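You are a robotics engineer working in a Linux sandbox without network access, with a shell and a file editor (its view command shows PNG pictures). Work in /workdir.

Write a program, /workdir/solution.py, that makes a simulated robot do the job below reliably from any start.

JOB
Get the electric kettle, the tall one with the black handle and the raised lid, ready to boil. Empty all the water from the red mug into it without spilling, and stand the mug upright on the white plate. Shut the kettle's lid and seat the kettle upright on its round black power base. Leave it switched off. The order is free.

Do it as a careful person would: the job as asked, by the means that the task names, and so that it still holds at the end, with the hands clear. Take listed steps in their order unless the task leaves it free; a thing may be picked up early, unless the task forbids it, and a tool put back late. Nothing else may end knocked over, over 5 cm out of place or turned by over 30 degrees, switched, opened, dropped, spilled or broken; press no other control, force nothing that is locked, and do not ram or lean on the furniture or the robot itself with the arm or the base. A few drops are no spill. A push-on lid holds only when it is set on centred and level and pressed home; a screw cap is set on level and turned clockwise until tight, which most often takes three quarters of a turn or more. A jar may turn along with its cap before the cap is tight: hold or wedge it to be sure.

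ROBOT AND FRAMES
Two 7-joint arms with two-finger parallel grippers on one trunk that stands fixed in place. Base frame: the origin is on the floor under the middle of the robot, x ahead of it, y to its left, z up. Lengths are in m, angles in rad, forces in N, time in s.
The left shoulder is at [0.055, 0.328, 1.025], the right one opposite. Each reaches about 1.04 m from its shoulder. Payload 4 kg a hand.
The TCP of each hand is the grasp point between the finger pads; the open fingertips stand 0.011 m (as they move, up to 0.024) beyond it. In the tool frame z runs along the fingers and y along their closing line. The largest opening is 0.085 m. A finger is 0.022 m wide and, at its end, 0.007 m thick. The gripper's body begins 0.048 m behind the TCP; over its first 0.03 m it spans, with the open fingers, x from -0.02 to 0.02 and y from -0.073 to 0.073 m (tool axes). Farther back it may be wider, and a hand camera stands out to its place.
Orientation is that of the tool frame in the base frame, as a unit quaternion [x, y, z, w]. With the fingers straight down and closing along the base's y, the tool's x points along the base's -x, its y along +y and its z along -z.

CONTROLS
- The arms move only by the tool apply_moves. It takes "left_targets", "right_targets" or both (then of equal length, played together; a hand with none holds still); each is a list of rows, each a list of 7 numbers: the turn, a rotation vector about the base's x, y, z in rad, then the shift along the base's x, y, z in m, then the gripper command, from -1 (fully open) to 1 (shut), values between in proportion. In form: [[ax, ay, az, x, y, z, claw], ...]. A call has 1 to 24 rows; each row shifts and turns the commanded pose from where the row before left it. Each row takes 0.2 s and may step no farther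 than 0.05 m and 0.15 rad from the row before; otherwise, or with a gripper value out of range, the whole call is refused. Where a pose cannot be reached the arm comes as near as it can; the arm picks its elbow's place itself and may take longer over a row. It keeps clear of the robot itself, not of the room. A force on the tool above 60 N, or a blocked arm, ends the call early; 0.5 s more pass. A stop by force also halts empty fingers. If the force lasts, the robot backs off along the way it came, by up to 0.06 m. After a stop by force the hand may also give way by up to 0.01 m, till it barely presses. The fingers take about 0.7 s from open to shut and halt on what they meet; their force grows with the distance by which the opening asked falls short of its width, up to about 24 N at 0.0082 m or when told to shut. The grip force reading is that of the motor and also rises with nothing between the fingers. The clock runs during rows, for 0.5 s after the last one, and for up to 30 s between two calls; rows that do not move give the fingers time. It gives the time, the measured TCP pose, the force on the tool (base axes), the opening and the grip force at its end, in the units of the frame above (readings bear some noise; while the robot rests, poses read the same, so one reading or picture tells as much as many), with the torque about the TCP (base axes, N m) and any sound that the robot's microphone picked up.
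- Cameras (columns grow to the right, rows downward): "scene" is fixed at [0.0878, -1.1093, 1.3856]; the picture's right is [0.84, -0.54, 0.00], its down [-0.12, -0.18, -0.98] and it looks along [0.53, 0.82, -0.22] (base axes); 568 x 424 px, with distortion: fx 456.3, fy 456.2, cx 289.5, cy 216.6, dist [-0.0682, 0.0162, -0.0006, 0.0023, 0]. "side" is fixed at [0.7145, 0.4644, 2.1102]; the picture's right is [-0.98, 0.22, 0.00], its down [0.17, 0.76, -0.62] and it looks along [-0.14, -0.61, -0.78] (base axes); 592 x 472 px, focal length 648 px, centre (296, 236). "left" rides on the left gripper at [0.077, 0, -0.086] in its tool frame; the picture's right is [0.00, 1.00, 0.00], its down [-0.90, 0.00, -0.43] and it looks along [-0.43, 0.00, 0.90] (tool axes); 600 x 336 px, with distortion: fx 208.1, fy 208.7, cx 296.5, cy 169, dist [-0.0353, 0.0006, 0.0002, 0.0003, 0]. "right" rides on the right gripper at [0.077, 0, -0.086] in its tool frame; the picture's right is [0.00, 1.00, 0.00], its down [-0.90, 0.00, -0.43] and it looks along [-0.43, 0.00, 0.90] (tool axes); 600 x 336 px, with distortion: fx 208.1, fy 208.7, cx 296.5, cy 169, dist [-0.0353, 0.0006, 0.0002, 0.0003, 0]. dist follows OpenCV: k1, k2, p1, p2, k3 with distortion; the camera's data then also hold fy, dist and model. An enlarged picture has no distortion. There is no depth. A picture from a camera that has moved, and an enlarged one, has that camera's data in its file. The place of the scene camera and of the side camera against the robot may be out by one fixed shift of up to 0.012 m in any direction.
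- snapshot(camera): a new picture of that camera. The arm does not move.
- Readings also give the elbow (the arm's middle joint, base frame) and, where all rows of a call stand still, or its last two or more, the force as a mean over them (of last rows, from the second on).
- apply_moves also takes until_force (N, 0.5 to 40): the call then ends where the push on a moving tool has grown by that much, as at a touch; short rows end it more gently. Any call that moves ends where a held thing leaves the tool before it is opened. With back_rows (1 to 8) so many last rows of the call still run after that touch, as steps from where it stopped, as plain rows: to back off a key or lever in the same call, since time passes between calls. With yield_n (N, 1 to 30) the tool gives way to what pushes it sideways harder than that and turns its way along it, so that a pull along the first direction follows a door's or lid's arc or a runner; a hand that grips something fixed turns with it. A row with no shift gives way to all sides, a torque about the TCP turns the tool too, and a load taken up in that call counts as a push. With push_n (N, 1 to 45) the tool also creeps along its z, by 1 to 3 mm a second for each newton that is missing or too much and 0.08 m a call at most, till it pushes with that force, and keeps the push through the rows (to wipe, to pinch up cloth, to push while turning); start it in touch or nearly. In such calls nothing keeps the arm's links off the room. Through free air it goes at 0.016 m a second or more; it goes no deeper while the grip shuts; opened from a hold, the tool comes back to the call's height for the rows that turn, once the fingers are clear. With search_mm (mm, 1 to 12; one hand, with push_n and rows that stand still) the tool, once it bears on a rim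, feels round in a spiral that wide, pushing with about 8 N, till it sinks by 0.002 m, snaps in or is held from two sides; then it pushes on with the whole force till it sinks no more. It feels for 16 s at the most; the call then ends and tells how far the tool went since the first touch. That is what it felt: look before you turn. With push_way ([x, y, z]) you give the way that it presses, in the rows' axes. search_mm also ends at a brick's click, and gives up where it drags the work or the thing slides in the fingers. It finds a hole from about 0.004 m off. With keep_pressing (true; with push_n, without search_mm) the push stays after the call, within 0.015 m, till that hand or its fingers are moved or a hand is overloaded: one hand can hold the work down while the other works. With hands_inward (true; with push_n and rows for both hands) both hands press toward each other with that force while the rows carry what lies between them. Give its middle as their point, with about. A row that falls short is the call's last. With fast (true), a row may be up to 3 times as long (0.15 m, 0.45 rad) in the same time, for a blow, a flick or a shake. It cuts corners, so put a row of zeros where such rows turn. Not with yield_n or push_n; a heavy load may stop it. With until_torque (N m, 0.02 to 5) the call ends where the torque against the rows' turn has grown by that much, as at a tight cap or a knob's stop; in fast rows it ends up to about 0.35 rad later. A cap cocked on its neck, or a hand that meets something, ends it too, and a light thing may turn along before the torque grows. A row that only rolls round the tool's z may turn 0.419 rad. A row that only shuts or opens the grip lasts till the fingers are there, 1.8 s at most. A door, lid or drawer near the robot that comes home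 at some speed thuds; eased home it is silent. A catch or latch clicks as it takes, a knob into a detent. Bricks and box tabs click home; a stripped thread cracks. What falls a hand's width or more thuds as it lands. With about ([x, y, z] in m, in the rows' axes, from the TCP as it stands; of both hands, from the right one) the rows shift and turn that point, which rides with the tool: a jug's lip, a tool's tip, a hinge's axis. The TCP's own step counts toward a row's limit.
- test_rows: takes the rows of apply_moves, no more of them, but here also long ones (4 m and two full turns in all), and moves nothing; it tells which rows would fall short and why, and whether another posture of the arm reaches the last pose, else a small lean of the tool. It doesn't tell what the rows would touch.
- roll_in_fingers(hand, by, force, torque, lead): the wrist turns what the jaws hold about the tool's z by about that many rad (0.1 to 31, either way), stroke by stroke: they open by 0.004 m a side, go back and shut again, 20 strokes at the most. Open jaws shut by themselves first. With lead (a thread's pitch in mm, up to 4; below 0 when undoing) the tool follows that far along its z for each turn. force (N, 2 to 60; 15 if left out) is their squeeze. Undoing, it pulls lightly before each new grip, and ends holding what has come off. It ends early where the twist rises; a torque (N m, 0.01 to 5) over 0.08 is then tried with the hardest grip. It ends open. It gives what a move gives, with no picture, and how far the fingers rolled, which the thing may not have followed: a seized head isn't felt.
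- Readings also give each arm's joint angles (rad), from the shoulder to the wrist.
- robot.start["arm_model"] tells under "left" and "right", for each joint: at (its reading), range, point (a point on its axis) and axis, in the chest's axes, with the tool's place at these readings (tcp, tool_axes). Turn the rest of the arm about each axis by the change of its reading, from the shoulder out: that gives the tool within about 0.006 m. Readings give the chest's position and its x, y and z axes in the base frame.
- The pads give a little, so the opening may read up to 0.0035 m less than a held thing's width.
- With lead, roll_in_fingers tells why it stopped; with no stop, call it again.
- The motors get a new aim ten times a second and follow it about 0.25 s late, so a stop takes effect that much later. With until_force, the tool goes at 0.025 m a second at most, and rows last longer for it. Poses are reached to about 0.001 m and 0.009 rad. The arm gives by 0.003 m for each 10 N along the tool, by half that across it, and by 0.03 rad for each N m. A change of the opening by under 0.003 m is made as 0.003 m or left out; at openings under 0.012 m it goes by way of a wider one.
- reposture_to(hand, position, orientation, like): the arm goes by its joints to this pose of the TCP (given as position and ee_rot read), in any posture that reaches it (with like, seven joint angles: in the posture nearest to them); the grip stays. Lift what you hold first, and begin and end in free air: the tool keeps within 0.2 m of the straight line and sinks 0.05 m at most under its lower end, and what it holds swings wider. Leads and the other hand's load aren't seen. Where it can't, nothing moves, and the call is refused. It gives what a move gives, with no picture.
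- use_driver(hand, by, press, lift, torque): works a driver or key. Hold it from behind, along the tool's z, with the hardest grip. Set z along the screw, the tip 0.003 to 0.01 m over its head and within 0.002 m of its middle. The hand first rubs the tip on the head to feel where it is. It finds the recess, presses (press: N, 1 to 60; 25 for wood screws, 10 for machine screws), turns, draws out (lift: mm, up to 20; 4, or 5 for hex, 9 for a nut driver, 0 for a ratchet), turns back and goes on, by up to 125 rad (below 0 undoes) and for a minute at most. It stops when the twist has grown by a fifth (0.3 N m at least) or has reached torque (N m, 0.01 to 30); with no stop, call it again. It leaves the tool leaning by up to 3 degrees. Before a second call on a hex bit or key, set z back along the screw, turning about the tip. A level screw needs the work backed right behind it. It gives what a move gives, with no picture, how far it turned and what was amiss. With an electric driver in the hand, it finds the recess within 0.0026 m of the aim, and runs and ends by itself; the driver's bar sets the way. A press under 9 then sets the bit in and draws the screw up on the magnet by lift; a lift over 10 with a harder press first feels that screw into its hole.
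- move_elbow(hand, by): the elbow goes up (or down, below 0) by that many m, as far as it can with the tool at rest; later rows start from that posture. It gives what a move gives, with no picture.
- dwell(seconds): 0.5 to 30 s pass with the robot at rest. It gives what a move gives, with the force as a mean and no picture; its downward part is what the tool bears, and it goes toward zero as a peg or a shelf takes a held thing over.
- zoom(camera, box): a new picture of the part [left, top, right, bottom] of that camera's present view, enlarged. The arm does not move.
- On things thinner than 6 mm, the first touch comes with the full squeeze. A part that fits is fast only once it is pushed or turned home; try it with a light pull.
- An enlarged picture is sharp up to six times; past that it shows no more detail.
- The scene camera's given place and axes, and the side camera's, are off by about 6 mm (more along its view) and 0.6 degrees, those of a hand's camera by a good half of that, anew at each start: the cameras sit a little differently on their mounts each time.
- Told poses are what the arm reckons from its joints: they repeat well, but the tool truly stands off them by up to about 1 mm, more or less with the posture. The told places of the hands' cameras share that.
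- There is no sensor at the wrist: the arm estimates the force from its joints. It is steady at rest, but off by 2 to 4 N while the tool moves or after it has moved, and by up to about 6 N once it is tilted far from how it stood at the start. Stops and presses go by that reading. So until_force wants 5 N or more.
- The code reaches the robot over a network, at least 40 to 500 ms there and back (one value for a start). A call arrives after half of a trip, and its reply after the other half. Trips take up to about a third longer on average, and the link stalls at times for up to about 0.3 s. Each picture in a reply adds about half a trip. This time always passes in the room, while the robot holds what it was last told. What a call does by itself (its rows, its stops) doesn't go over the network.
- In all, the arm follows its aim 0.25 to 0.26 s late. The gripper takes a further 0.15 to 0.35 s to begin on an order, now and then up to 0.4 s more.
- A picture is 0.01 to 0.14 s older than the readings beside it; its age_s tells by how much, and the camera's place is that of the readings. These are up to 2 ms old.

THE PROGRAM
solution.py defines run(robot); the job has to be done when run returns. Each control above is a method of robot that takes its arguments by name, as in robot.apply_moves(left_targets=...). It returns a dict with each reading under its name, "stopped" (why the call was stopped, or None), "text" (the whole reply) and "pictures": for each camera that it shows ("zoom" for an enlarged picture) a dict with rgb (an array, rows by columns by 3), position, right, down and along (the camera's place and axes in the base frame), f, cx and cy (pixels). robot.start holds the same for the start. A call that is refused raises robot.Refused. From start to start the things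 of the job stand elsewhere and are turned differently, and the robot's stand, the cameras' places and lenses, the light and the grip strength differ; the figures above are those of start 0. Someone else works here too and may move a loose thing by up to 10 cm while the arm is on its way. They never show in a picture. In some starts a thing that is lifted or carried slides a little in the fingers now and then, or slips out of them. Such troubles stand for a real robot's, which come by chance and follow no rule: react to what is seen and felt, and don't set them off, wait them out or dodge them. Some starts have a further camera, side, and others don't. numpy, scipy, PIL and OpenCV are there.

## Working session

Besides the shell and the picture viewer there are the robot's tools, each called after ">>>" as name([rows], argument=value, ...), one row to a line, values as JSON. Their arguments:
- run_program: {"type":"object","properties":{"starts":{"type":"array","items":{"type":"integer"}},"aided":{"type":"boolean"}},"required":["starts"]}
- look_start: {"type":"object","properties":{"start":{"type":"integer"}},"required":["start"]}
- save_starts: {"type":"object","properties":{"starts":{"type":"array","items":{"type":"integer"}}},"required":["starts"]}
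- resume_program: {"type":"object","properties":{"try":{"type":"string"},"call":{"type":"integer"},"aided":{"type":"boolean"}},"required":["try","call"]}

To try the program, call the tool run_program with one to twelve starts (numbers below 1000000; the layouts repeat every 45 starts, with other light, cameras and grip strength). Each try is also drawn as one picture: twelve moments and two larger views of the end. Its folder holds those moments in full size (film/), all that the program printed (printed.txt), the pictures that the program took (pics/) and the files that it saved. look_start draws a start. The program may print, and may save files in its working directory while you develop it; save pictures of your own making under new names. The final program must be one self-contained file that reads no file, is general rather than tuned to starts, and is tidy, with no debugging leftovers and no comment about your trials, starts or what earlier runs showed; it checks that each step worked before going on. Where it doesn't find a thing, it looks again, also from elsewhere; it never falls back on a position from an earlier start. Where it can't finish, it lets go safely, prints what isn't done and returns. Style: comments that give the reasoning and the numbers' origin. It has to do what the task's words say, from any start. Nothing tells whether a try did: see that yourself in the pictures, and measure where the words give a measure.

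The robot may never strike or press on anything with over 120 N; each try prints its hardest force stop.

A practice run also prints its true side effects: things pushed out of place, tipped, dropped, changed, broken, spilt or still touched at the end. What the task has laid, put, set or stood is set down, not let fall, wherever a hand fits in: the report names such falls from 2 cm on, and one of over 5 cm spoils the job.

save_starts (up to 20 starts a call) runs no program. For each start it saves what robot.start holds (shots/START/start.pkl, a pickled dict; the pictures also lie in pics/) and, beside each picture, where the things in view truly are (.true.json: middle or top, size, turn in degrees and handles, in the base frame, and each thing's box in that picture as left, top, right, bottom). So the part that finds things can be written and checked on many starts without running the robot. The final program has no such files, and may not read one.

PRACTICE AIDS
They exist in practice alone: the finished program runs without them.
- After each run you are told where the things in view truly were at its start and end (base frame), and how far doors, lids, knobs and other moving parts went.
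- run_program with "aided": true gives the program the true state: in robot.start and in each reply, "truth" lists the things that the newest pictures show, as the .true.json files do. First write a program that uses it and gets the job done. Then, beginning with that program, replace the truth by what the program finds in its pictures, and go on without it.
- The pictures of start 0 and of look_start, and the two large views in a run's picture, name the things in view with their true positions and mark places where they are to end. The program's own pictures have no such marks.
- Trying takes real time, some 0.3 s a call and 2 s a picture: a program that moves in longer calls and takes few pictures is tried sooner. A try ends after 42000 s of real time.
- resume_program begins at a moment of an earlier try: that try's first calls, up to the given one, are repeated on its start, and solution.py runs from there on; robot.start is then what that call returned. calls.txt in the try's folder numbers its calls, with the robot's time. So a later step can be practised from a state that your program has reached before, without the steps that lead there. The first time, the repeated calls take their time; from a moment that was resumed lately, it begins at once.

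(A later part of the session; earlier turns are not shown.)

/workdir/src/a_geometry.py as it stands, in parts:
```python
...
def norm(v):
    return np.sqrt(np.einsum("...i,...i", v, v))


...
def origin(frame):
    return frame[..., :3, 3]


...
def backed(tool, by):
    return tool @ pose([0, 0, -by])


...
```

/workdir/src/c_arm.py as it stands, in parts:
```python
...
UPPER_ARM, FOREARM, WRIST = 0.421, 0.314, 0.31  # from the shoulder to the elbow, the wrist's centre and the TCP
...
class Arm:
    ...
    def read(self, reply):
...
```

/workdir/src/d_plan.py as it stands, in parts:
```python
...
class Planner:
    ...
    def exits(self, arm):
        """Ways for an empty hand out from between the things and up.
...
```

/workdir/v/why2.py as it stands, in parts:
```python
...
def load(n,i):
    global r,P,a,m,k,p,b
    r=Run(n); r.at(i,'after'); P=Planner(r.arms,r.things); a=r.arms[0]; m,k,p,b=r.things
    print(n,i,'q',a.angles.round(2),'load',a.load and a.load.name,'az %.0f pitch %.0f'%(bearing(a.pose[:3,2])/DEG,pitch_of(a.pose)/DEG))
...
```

View /workdir/runs/025_start37/film.png

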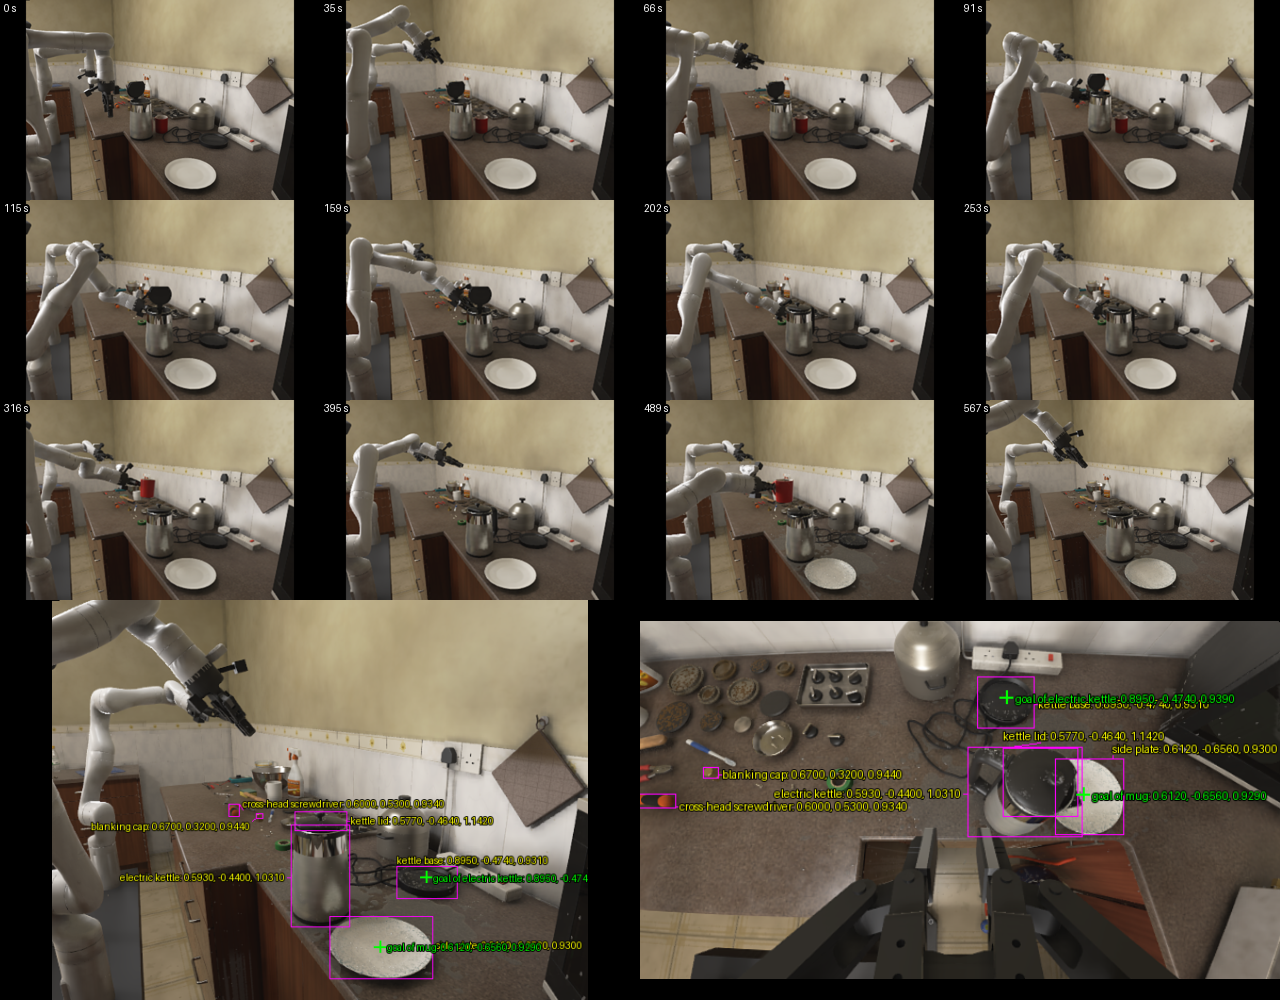

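```bash
cd /workdir && cat dev/show.py; python3 dev/show.py 025_start37 140 567 all | cut -c1-190
```

```text
import sys,re,glob
# usage: show.py RUN [from_time] [to_time] [all]
f=glob.glob(f'/workdir/runs/{sys.argv[1]}/out.txt')[0]; a=float(sys.argv[2]) if len(sys.argv)>2 else 0; b=float(sys.argv[3]) if len(sys.argv)>3 else 1e9; mode=sys.argv[4] if len(sys.argv)>4 else ''
for l in open(f):
    l=l.rstrip(); m=re.match(r' *(\d+) \[',l)
    if m and not a<=int(m.group(1))<=b: continue
    e=re.search(r'e\((\S+) (\S+) (\S+)\)',l)
    if mode!='all' and e and ' ok ' in l and max(abs(float(x)) for x in e.groups())<4 and not ('HELD' in l and mode=='held'): continue
    if mode!='all' and re.search(r'\] (begin|stands_on|find|convey)',l): continue
    l=re.sub(r' +',' ',l).replace('; the commanded pose is now the measured one','').replace('look ','').replace('HELD ','').replace('stopped in row','row'); l=re.sub(r' \d+\.\ds',"",l)
    print(l[:140])
 150 [152/119] mug ok a0.84/210 e(0 0 -1) y94/94 t0/0 #30
 150 [156/123] kettle ok a0.73/1399 e(0 1 1) y61/61 t0/0 #31
 154 [161/127] kettle ok a0.73/1382 e(0 1 1) y61/61 t0/0 #32
 159 [166/131] kettle ok a0.73/1281 e(0 1 0) y61/61 t0/0 #33
 169 [169/131] release right F [2. 4. 5.] gap 0.026
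 171 [174/135] kettle ok a0.76/1140 e(1 1 0) y18/18 t0/0 #34
 180 [181/139] kettle ok a0.58/1451 e(0 0 0) y27/27 t0/0 #35
 180 [181/139] begin
 180 [181/139] plan right cost 2.4 az -6 pitch 35
 189 [188/142] mug ok a0.83/248 e(0 0 -1) y93/94 t0/0 #36
 189 [192/146] kettle ok a0.56/1615 e(0 1 0) y27/27 t0/0 #37
 195 [196/149] mug ok a0.83/330 e(1 1 -1) y93/94 t0/0 #38
 198 [200/152] mug ok a0.83/308 e(1 0 -1) y93/94 t0/0 #39
 203 [202/152] lift right F [ 0. -0. 1.] gap 0.0143
 205 [206/155] mug ok a0.81/254 e(1 1 -0) y87/87 t13/13 gap0.0125 F[-1. 0. -6.] #40
 208 [210/158] mug ok a0.80/241 e(1 1 -0) y83/84 t3/3 gap0.0120 F[ 0. -0. -4.] #41
 208 [210/158] convey right kettle F [ 0. -0. -4.] gap 0.012
 208 [210/158] put_back right F [ 0. -0. -4.] gap 0.012
 212 [211/158] release right F [ 0. -1. -2.] gap 0.012
 213 [215/161] mug ok a0.80/240 e(1 0 -1) y82/82 t0/0 #42
 223 [219/161] RETRY no way found to carry it on [-0. -1. 1.] 0.0237
 223 [219/161] empty_mug
 223 [222/164] mug ok a0.79/248 e(1 1 0) y82/82 t0/0 #43
 223 [226/168] kettle ok a0.58/1668 e(0 1 0) y27/27 t0/0 #44
 223 [229/171] mug ok a0.78/248 e(1 1 0) y82/82 t0/0 #45
 223 [233/175] kettle ok a0.58/1668 e(0 1 0) y27/27 t0/0 #46
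 223 [237/179] plate ok a0.95/332 e(0 1 -0) t0/0 #47
 223 [241/183] power base ok a0.62/780 e(0 0 0) t0/0 #48
 223 [241/183] begin
 223 [241/183] plan right cost 3.8 az -18 pitch 35
 240 [247/186] mug ok a0.78/249 e(1 1 0) y82/82 t0/0 #49
 240 [251/190] kettle ok a0.58/1667 e(0 1 0) y27/27 t0/0 #50
 246 [255/193] mug ok a0.79/332 e(2 1 1) y82/82 t0/0 #51
 249 [259/196] mug ok a0.80/305 e(1 1 0) y82/82 t0/0 #52
 254 [261/196] lift right F [-0. -2. 4.] gap 0.0143
 256 [265/199] mug ok a0.81/229 e(1 1 0) y75/76 t13/13 gap0.0125 F[ 1. 0. -4.] #53
 259 [269/202] mug ok a0.80/248 e(1 1 0) y72/72 t3/3 gap0.0125 F[ 0. -1. -3.] #54
 259 [269/202] convey right kettle F [ 0. -1. -3.] gap 0.0125
 265 [275/206] mug ok a0.76/332 e(1 -0 -0) y71/71 t0/0 gap0.0125 F[-0. 1. -5.] #55
 265 [279/210] kettle ok a0.63/1034 e(0 0 0) y27/27 t0/0 #56
 275 [285/214] mug ok a0.72/416 e(1 1 -0) y148/149 t1/1 gap0.0125 F[ 1. 1. -6.] #57
 275 [289/218] kettle ok a0.58/1336 e(0 0 0) y27/27 t0/0 #58
 282 [294/222] mug ok a0.70/336 e(0 1 1) y152/152 t27/27 gap0.0120 F[-2. 1. -6.] #59
 282 [298/226] kettle ok a0.57/1196 e(4 -3 0) y34/41 t0/0 #60
 282 [298/226] RETRY the kettle has moved [-2. 1. -6.] 0.012
 282 [298/226] empty_mug
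 282 [298/226] convey right kettle F [-2. 1. -6.] gap 0.012
 290 [304/230] mug ok a0.71/407 e(1 1 -1) y151/152 t1/0 gap0.0120 F[ 1. 3. -4.] #61
 290 [308/234] kettle ok a0.59/1136 e(1 0 0) y41/41 t0/0 #62
 295 [313/238] mug ok a0.68/390 e(1 1 -0) y160/160 t0/0 gap0.0120 F[ 2. 2. -5.] #63
 295 [317/242] kettle ok a0.58/1177 e(1 0 0) y41/41 t0/0 #64
 301 [321/245] mug ok a0.75/281 e(1 1 1) y163/163 t27/27 gap0.0120 F[ 0. 2. -6.] #65
 301 [324/248] kettle ok a0.61/1054 e(0 -0 0) y48/48 t0/0 #66
 301 [324/248] RETRY the kettle has moved [ 0. 2. -6.] 0.012
 301 [324/248] empty_mug
 301 [324/248] convey right kettle F [ 0. 2. -6.] gap 0.012
 301 [324/248] put_back right F [ 0. 2. -6.] gap 0.012
 324 [328/248] release right F [ 2. 1. -1.] gap 0.012
 325 [332/251] mug ok a0.71/249 e(1 -1 -1) y67/67 t0/2 #67
 335 [336/251] RETRY no way found to carry it on [1. 2. 1.] 0.0244
 335 [336/251] empty_mug
 335 [339/254] mug ok a0.81/281 e(1 1 0) y67/67 t0/0 #68
 335 [343/258] kettle ok a0.58/1638 e(0 0 0) y48/48 t0/0 #69
 335 [346/261] mug ok a0.81/277 e(1 1 0) y67/67 t0/0 #70
 335 [350/265] kettle ok a0.58/1638 e(0 0 0) y48/48 t0/0 #71
 335 [354/269] plate ok a0.95/352 e(0 1 -0) t0/0 #72
 335 [358/273] power base ok a0.60/780 e(0 0 0) t0/0 #73
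 335 [358/273] swivel kettle
 335 [358/273] begin
 335 [358/273] plan right cost 4.0 az -46 pitch 30
 357 [364/275] mug ok a0.81/211 e(1 1 0) y67/67 t0/0 #74
 357 [368/279] kettle ok a0.57/1420 e(0 -0 0) y48/48 t0/0 #75
 362 [373/283] kettle ok a0.57/1380 e(1 -0 0) y48/48 t0/0 #76
 366 [378/287] kettle ok a0.59/1278 e(1 0 0) y48/48 t0/0 #77
 375 [381/287] release right F [1. 4. 4.] gap 0.026
 377 [386/291] kettle ok a0.64/1095 e(0 1 0) y19/19 t0/0 #78
 387 [394/295] kettle ok a0.63/1473 e(0 1 0) y19/19 t0/0 #79
 387 [394/295] begin
 387 [394/295] plan right cost 2.7 az -33 pitch 25
 396 [400/298] mug ok a0.79/291 e(1 1 0) y67/67 t0/0 #80
 396 [404/302] kettle ok a0.63/1689 e(0 1 0) y19/19 t0/0 #81
 402 [408/305] mug ok a0.81/340 e(1 1 1) y67/67 t0/0 #82
 405 [412/308] mug ok a0.82/287 e(1 1 0) y67/67 t0/0 #83
 410 [414/308] lift right F [-1. 0. 3.] gap 0.0133
 412 [418/311] mug ok a0.80/249 e(1 0 -0) y59/59 t6/6 gap0.0120 F[-2. -2. -4.] #84
 415 [423/315] mug ok a0.82/297 e(1 0 -0) y57/57 t1/1 gap0.0120 F[-0. -0. -2.] #85
 415 [423/315] convey right kettle F [-0. -0. -2.] gap 0.012
 421 [429/319] mug ok a0.78/319 e(2 -0 -0) y57/57 t1/1 gap0.0120 F[-0. 1. -2.] #86
 421 [433/323] kettle ok a0.63/1110 e(0 1 0) y19/19 t0/0 #87
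 428 [438/327] mug ok a0.72/376 e(1 1 0) y103/104 t1/1 gap0.0120 F[ 0. 2. -5.] #88
 428 [442/331] kettle ok a0.63/1243 e(0 1 0) y19/19 t0/0 #89
 435 [447/335] mug ok a0.71/342 e(2 1 1) y100/100 t29/28 gap0.0120 F[-0. 1. -6.] #90
 435 [451/339] kettle ok a0.55/1330 e(4 -9 0) y17/34 t0/0 #91
 435 [451/339] RETRY the kettle has moved [-0. 1. -6.] 0.012
 435 [451/339] empty_mug
 435 [451/339] convey right kettle F [-0. 1. -6.] gap 0.012
 443 [457/343] mug ok a0.70/372 e(2 1 -0) y99/100 t0/0 gap0.0120 F[ 0. 0. -5.] #92
 443 [461/347] kettle ok a0.53/1249 e(4 -9 0) y17/34 t0/0 #93
 448 [466/351] mug ok a0.71/376 e(1 1 -0) y131/131 t0/0 gap0.0120 F[ 0. -0. -6.] #94
 448 [470/355] kettle ok a0.53/1231 e(4 -9 0) y17/34 t0/0 #95
 455 [475/359] mug ok a0.69/348 e(1 1 0) y128/128 t28/28 gap0.0120 F[ 1. -0. -6.] #96
 455 [479/363] kettle ok a0.54/1205 e(9 -11 0) y23/51 t0/0 #97
 455 [479/363] RETRY the kettle has moved [ 1. -0. -6.] 0.012
 455 [479/363] empty_mug
 455 [479/363] convey right kettle F [ 1. -0. -6.] gap 0.012
 462 [485/367] mug ok a0.70/374 e(1 1 0) y129/129 t0/0 gap0.0120 F[-0. 0. -4.] #98
 462 [488/370] kettle ok a0.54/1191 e(9 -11 0) y24/51 t0/0 #99
 466 [493/374] mug ok a0.67/378 e(1 0 -0) y120/120 t0/0 gap0.0120 F[-0. -0. -5.] #100
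 466 [497/378] kettle ok a0.54/1252 e(9 -12 0) y23/51 t0/0 #101
 472 [502/382] mug ok a0.69/347 e(0 1 0) y118/118 t28/28 gap0.0120 F[ 0. -0. -6.] #102
 472 [506/386] kettle ok a0.52/1304 e(11 -13 0) y27/57 t0/0 #103
 472 [506/386] end pose: tilt 112 yaw 118 [-0.069 0.051 0.322] q [ 1.6 -1.2 0.8 1.8 0.8 0.9 -0.3]
 480 [509/388] mug ok a0.56/184 e(-0 1 1) y8/6 t111/111 gap0.0120 F[ 0. 0. -2.] #104
 489 [511/388] place_mug
 489 [511/388] convey right plate F [ 0. 0. -2.] gap 0.012
 490 [517/392] mug ok a0.67/377 e(1 1 -0) y119/119 t1/1 gap0.0120 F[ 0. 0. -2.] #105
 490 [520/395] plate ok a0.88/289 e(0 1 -0) t0/0 #106
 495 [525/399] mug ok a0.67/365 e(1 1 -1) y109/109 t0/0 gap0.0120 F[-2. 0. -4.] #107
 495 [528/402] plate ok a0.88/289 e(0 1 -0) t0/0 #108
 504 [533/405] mug ok a0.66/294 e(0 0 1) y100/100 t0/0 gap0.0120 F[-2. 0. -3.] #109
 504 [536/408] plate ok a0.86/244 e(0 1 -0) t0/0 #110
 504 [536/408] end pose: tilt 0 yaw 100 [-0. -0. 0.006] q [ 1.4 -1.6 1.4 2. 1.7 0.4 -0.2]
 504 [536/408] set_down right F [-2. 0. -3.] gap 0.012
 507 [540/411] mug ok a0.65/291 e(1 1 -0) y100/100 t0/0 gap0.0120 F[-1. 0. -1.] #111
 511 [541/411] release right F [ 0. -0. 2.] gap 0.012
 512 [545/414] mug ok a0.65/291 e(0 1 -0) y102/102 t0/0 #112
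 523 [549/414] stands_on mug plate
 523 [566/431] identify mug NOT SEEN a0.09/210 e(82 -229 -324) y-2/101 t0/25 #114
 523 [566/431] mug NOT SEEN a0.09/210 e(74 -11 -317) y102/101 t0/25 #115
 523 [566/431] RETRY the mug is not to be seen [ 1. 1. -3.] 0.0255
 523 [566/431] find
 532 [568/431] > appl heard: thud
 532 [568/431] > appl row 6 (right hand): the held thing left the tool
 533 [569/431] > repo heard: crash, thud
 533 [569/431] > repo stopped (right hand): the held thing left the tool
 540 [588/446] identify mug NOT SEEN a0.07/488 e(-7669 46201 61011) y0/-29 t0/134 #119
 562 [615/461] identify mug NOT SEEN a0.05/395 e(-7721 46111 61011) y-1/-29 t0/134 #123
Not done: place mug, shut lid, seat kettle (the mug was not found).
 562 [615/461] end
```

```bash
cd /workdir && cat > v/ex.py <<'E'
src=open('/workdir/v/why2.py').read().split("if __name__")[0]
exec(src)
for n,i in eval(sys.argv[1]):
    load(n,i); print('tcp',origin(a.pose),'wrist',origin(backed(a.pose,WRIST)),'span %.3f'%norm(origin(backed(a.pose,WRIST))-a.chain.shoulder),'gap',a.gap)
    pl=P.exits(a)
    for p in pl[:2]: print('  clear',origin(p.paths[0][-1])-origin(a.pose),'top',origin(p.paths[1][-1]))
    e=r.LOG[i+1]; print(' next q',e['before']['arms']['right'][1],origin(e['before']['arms']['right'][0]))
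E
python3 v/ex.py "[('025_start37',34),('025_start37',78),('025_start37',112)]"; sed -n '174,182p;545,550p' runs/025_start37/calls.txt | cut -c1-260
```

```text
025_start37 34 q [ 0.72  0.92  1.08  1.02  0.05  1.25 -1.31] load None az -73 pitch 40
tcp [ 0.702 -0.377  1.072] wrist [ 0.632 -0.15   1.271] span 0.644 gap 0.0463
 n 16 [13, 2] geom 2 min 0.8
 followed 2 of 2 died at [0 0 0 0 0 0 0 0 0 0 0 0 0 0 0 0 2] [8, 8] slack max 0.35
 plans 2 [np.float64(1.4), np.float64(1.7)]
  clear [-0.03   0.099  0.038] top [ 0.513 -0.361  1.33 ]
  clear [-0.032  0.105  0.   ] top [ 0.511 -0.357  1.33 ]
 next q [ 1.019  0.459  1.278  0.942  0.356  1.688 -1.065] [ 0.507 -0.397  1.329]
025_start37 78 q [ 0.52  0.79  0.4   1.11  0.79  1.31 -1.76] load None az -73 pitch 30
tcp [ 0.698 -0.388  1.072] wrist [ 0.621 -0.132  1.229] span 0.625 gap 0.0463
 n 16 [16, 3] geom 3 min 0.5
 followed 3 of 3 died at [0 0 0 0 0 0 0 0 0 0 0 0 0 0 0 0 3] [8, 8] slack max 0.28
 plans 3 [np.float64(1.2), np.float64(1.5), np.float64(1.7)]
  clear [-0.03   0.102  0.029] top [ 0.551 -0.353  1.33 ]
  clear [-0.031  0.105  0.   ] top [ 0.549 -0.35   1.33 ]
 next q [ 0.74   0.433  0.471  0.913  0.883  1.799 -1.375] [ 0.543 -0.361  1.331]
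025_start37 112 q [ 1.41 -1.67  1.42  2.04  1.8   0.41 -0.17] load None az 12 pitch 13
tcp [ 0.594 -0.59   0.983] wrist [ 0.299 -0.655  1.052] span 0.400 gap 0.0239
 n 16 [16, 12] geom 12 min 0.4
 followed 12 of 12 died at [ 0  0  0  0  0  0  0  0  0  0  0  0  0  0  0  0 12] [8, 8] slack max 0.45
 plans 12 [np.float64(33.5), np.float64(33.6), np.float64(33.6), np.float64(33.7)]
  clear [-0.039 -0.009  0.004] top [ 0.555 -0.598  1.33 ]
  clear [-0.038 -0.008  0.009] top [ 0.556 -0.598  1.33 ]
 next q [ 1.374 -0.991  0.763  1.525  1.08   1.134 -0.206] [ 0.51  -0.592  1.331]
174 171.7 s zoom
175 174.6 s apply_moves
176 177.0 s apply_moves
177 180.1 s apply_moves
178 180.3 s zoom
179 180.5 s zoom
180 180.8 s zoom
181 181.0 s zoom
182 184.8 s test_rows
545 512.9 s zoom
546 515.9 s apply_moves
547 516.1 s test_rows
548 519.2 s apply_moves
549 523.0 s apply_moves
550 523.1 s zoom
```

View /workdir/runs/025_start15/film.png

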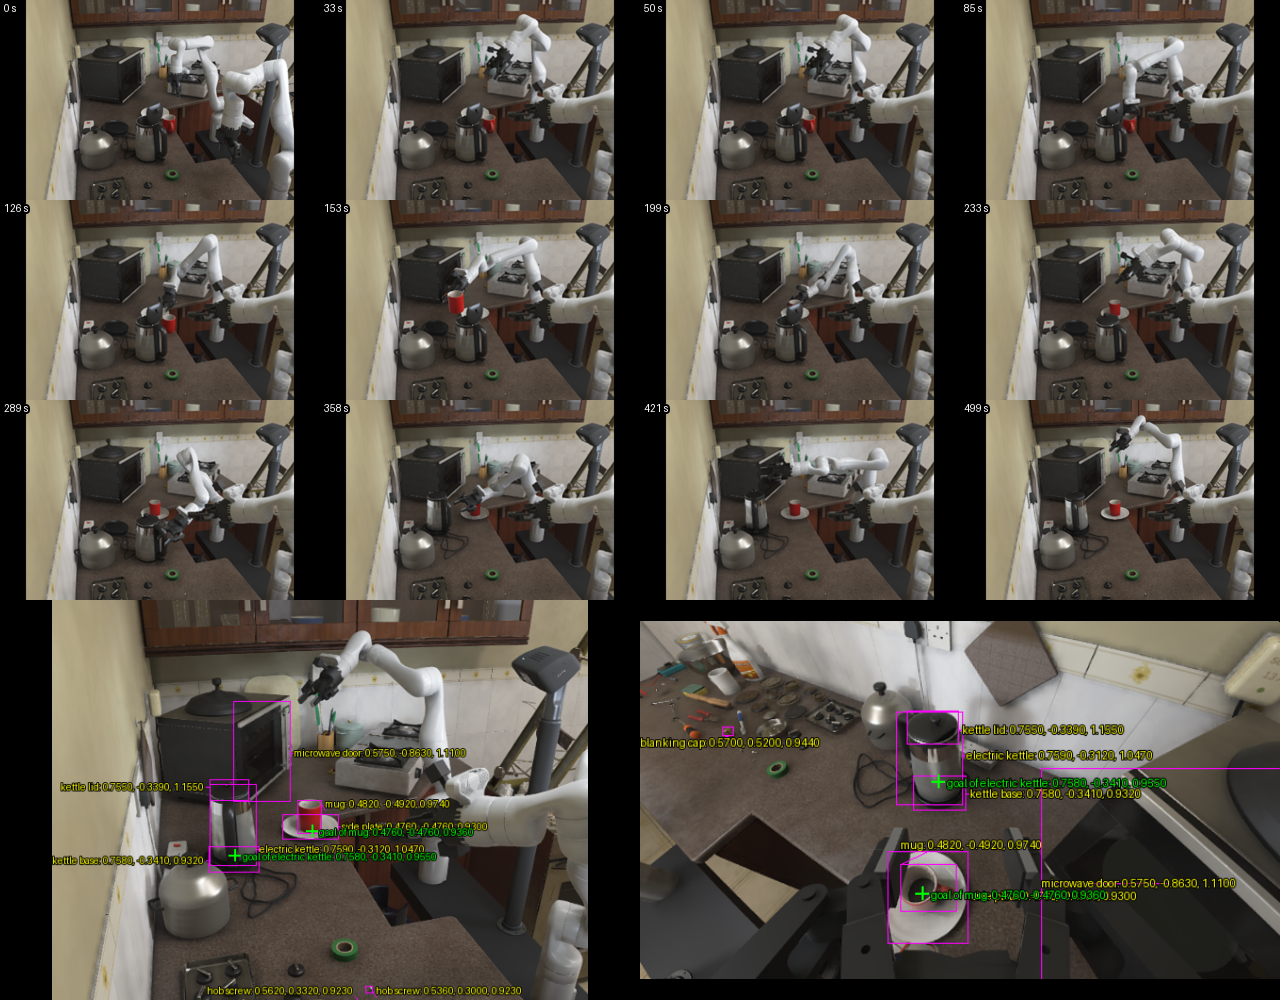

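View /workdir/runs/025_start36/film.png

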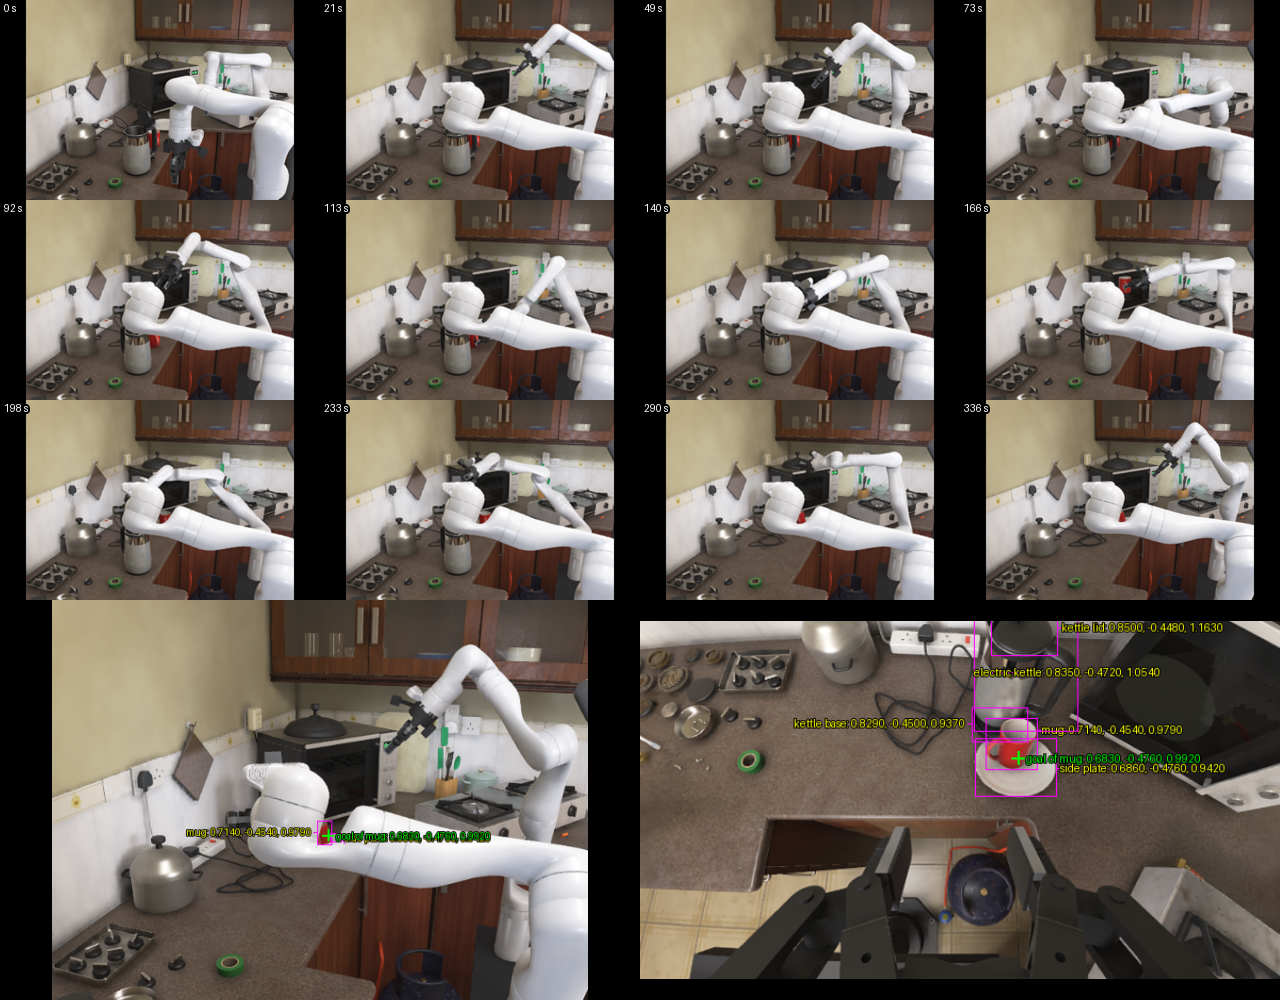

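```bash
cd /workdir && python3 dev/show.py 025_start15 280 499 held | cut -c1-150; echo; python3 dev/show.py 025_start18 300 430 held | cut -c1-150
```

```text
 289 [320/244] lift right F [2. 4. 1.] gap 0.0381
 292 [325/248] kettle ok a0.70/1273 e(0 0 0) y122/122 t2/2 gap0.0405 F[ 3. 1. -18.] tq0.80 z0.022 #62
 295 [331/252] kettle ok a0.69/1283 e(1 -0 0) y122/122 t3/3 gap0.0408 F[ 3. 3. -17.] tq0.79 z0.067 #63
 301 [339/259] kettle ok a0.71/1248 e(1 0 0) y120/120 t3/3 gap0.0408 F[ 2. 2. -17.] tq0.55 z0.067 #65
 307 [346/265] kettle ok a0.70/1263 e(0 0 0) y119/119 t3/3 gap0.0411 F[ 2. 3. -19.] tq0.63 z0.066 #67
 307 [349/268] end pose: tilt 2 yaw 119 [-0.003 0.001 0.029] q [-0.8 0.6 -1.1 1.8 2.2 0. -1.2]
 307 [349/268] set_down right F [ 2. 3. -19.] gap 0.0411
 310 [354/272] kettle ok a0.69/1260 e(0 1 0) y119/119 t3/3 gap0.0411 F[ 3. 3. -18.] tq0.63 z0.052 #69
 320 [357/272] release right F [ 0. 3. -4.] gap 0.0364
 332 [374/284] on seat [-0.01 0. 0.005] tilt 4.6 False
 332 [374/284] RETRY the kettle does not stand well on the power base [ 3. 3. -1.] 0.0558
 332 [374/284] seat_kettle
 332 [381/291] on seat [-0.01 0. 0.005] tilt 4.6 False
 332 [394/304] plan right cost 1.4 az 27 pitch 6
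 368 [416/319] lift right F [ 2. 4. -1.] gap 0.0377
 371 [421/323] kettle ok a0.70/1231 e(0 1 -0) y117/117 t1/1 gap0.0415 F[ 4. 4. -19.] tq0.83 z0.042 #83
 375 [427/327] kettle ok a0.69/1230 e(1 1 0) y117/118 t1/0 gap0.0415 F[ 3. 4. -19.] tq0.83 z0.057 #84
 379 [435/334] kettle ok a0.71/1232 e(0 1 -1) y104/104 t1/1 gap0.0415 F[ 2. 1. -17.] tq0.65 z0.056 #86
 383 [443/341] kettle ok a0.70/1103 e(1 0 0) y91/91 t7/7 gap0.0490 F[ 2. 2. -18.] tq0.65 z0.040 #88
 383 [446/344] RETRY the kettle has slid in the fingers [ 2. 2. -18.] 0.049
 383 [446/344] seat_kettle
 387 [452/348] kettle ok a0.70/1097 e(0 1 0) y91/91 t7/7 gap0.0490 F[ 4. 2. -17.] tq0.64 z0.049 #90
 391 [460/355] kettle ok a0.69/1074 e(0 1 0) y86/85 t7/7 gap0.0490 F[ 2. 2. -17.] tq0.64 z0.049 #92
 395 [468/362] kettle ok a0.71/1020 e(-0 1 -0) y80/80 t7/7 gap0.0483 F[ 2. 2. -17.] tq0.65 z0.051 #94
 395 [471/365] end pose: tilt 7 yaw 80 [-0.002 -0.001 0.025] q [ 1.1 0.9 1.4 1.8 0.2 -0.4 -0.6]
 395 [471/365] set_down right F [ 2. 2. -17.] gap 0.0483
 399 [476/369] kettle ok a0.70/1035 e(0 1 -0) y81/80 t7/7 gap0.0483 F[ 1. 2. -16.] tq0.66 z0.035 #96
 409 [480/369] release right F [ 1. 1. -2.] gap 0.0391
 421 [496/380] on seat [-0.001 -0.017 0.002] tilt 3.8 False
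 421 [496/380] RETRY the kettle does not stand well on the power base [ 2. 1. -2.] 0.0547
 421 [496/380] seat_kettle
 421 [503/387] on seat [-0.001 -0.017 0.002] tilt 3.7 False
 421 [516/400] plan right cost 0.7 az -11 pitch 13
 446 [539/415] lift right F [ 1. 3. -1.] gap 0.0381
 448 [544/419] kettle ok a0.68/1076 e(-0 0 0) y81/81 t1/1 gap0.0411 F[ 2. 1. -18.] tq0.62 z0.041 #110
 452 [550/423] kettle ok a0.71/1043 e(0 1 1) y81/80 t2/2 gap0.0415 F[ 2. 1. -18.] tq0.62 z0.052 #111
 456 [558/430] kettle ok a0.68/1165 e(-0 1 0) y85/85 t3/4 gap0.0411 F[ 2. 0. -18.] tq0.49 z0.048 #113
 460 [566/437] kettle ok a0.71/1082 e(0 1 0) y78/78 t2/2 gap0.0411 F[ 2. 0. -19.] tq0.63 z0.050 #115
 460 [569/440] end pose: tilt 1 yaw 80 [-0.001 -0. 0.02 ] q [ 1.2 0.9 1.4 1.7 0.2 -0.1 -0.6]
 460 [569/440] set_down right F [ 2. 0. -19.] gap 0.0411
 464 [574/444] kettle ok a0.69/1129 e(0 1 1) y82/81 t4/4 gap0.0411 F[ 2. 1. -18.] tq0.65 z0.036 #117
 473 [578/444] release right F [ 1. 4. -2.] gap 0.0401
 486 [594/455] power base ok a0.52/300 e(0 -2 -4) t1/0 #120
 486 [594/455] on seat [-0.004 -0. 0.004] tilt 0.8 True
 495 [595/455] place_mug
 495 [603/463] on seat [ 0. 0. -0.001] tilt 0.3 True
 495 [603/463] seat_kettle
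 495 [611/471] power base ok a0.52/383 e(0 -2 -4) t1/0 #124
 495 [611/471] on seat [-0.004 -0. 0.003] tilt 0.9 True
Done: mug emptied and on the plate, lid shut, kettle on its base.
 495 [611/471] end

 309 [356/262] lift right F [0. 3. 3.] gap 0.0372
 312 [361/266] kettle ok a0.64/1288 e(2 -0 -0) y111/111 t3/3 gap0.0369 F[ 2. 0. -15.] tq0.80 z0.031 #67
 316 [367/270] kettle ok a0.65/1269 e(2 -0 -0) y111/110 t3/3 gap0.0369 F[ 1. 0. -14.] tq0.79 z0.053 #68
 321 [375/277] kettle ok a0.63/1257 e(2 -1 1) y116/116 t3/3 gap0.0369 F[ 0. 2. -12.] tq0.86 z0.052 #70
 326 [383/284] kettle ok a0.65/1248 e(3 -0 0) y120/119 t3/3 gap0.0369 F[ 1. 1. -14.] tq0.91 z0.053 #72
 326 [386/287] end pose: tilt 3 yaw 120 [-0.001 -0.001 0.023] q [-0.3 0.6 -0.7 1.6 -0.2 -0.1 1. ]
 326 [386/287] set_down right F [ 1. 1. -14.] gap 0.0369
 330 [391/291] kettle ok a0.64/1246 e(3 0 1) y119/119 t3/3 gap0.0369 F[ 1. 2. -14.] tq0.91 z0.042 #74
 341 [395/291] release right F [-1. 3. -0.] gap 0.036
 355 [412/303] on seat [-0.013 -0.015 0.004] tilt 2.9 False
 355 [412/303] RETRY the kettle does not stand well on the power base [ 2. -0. 3.] 0.0552
 355 [412/303] seat_kettle
 355 [420/311] on seat [-0.013 -0.015 0.004] tilt 2.9 False
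 355 [434/325] plan right cost 0.5 az 22 pitch 11
 381 [457/340] lift right F [-2. 4. 3.] gap 0.0364
 383 [462/344] kettle ok a0.62/1335 e(3 -0 0) y118/118 t6/6 gap0.0364 F[ 0. 2. -15.] tq0.88 z0.046 #88
 386 [468/348] kettle ok a0.64/1337 e(3 -0 0) y118/118 t6/6 gap0.0364 F[ 1. 1. -13.] tq0.89 z0.050 #89
 391 [476/355] kettle ok a0.65/1265 e(3 -0 1) y119/118 t6/6 gap0.0364 F[ 0. 1. -14.] tq0.86 z0.046 #91
 395 [483/361] kettle ok a0.63/1343 e(3 -0 0) y121/121 t6/5 gap0.0364 F[ 2. 1. -13.] tq0.88 z0.044 #93
 395 [486/364] end pose: tilt 6 yaw 120 [-0. 0.001 0.021] q [-0.4 0.7 -0.9 1.7 -0.2 -0.4 1.2]
 395 [486/364] set_down right F [ 2. 1. -13.] gap 0.0364
 399 [491/368] kettle ok a0.62/1343 e(2 -0 1) y121/120 t6/5 gap0.0364 F[ 2. 1. -13.] tq0.88 z0.033 #95
 408 [495/368] release right F [-1. 3. 2.] gap 0.036
 420 [511/379] on seat [ 0.001 -0.012 0.002] tilt 1.7 False
 420 [511/379] RETRY the kettle does not stand well on the power base [2. 1. 3.] 0.0552
 420 [511/379] seat_kettle
 420 [518/386] on seat [ 0.001 -0.012 0.002] tilt 1.7 False
 420 [531/399] plan right cost 1.0 az 24 pitch 9
Done: mug emptied and on the plate, lid shut, kettle on its base.
```

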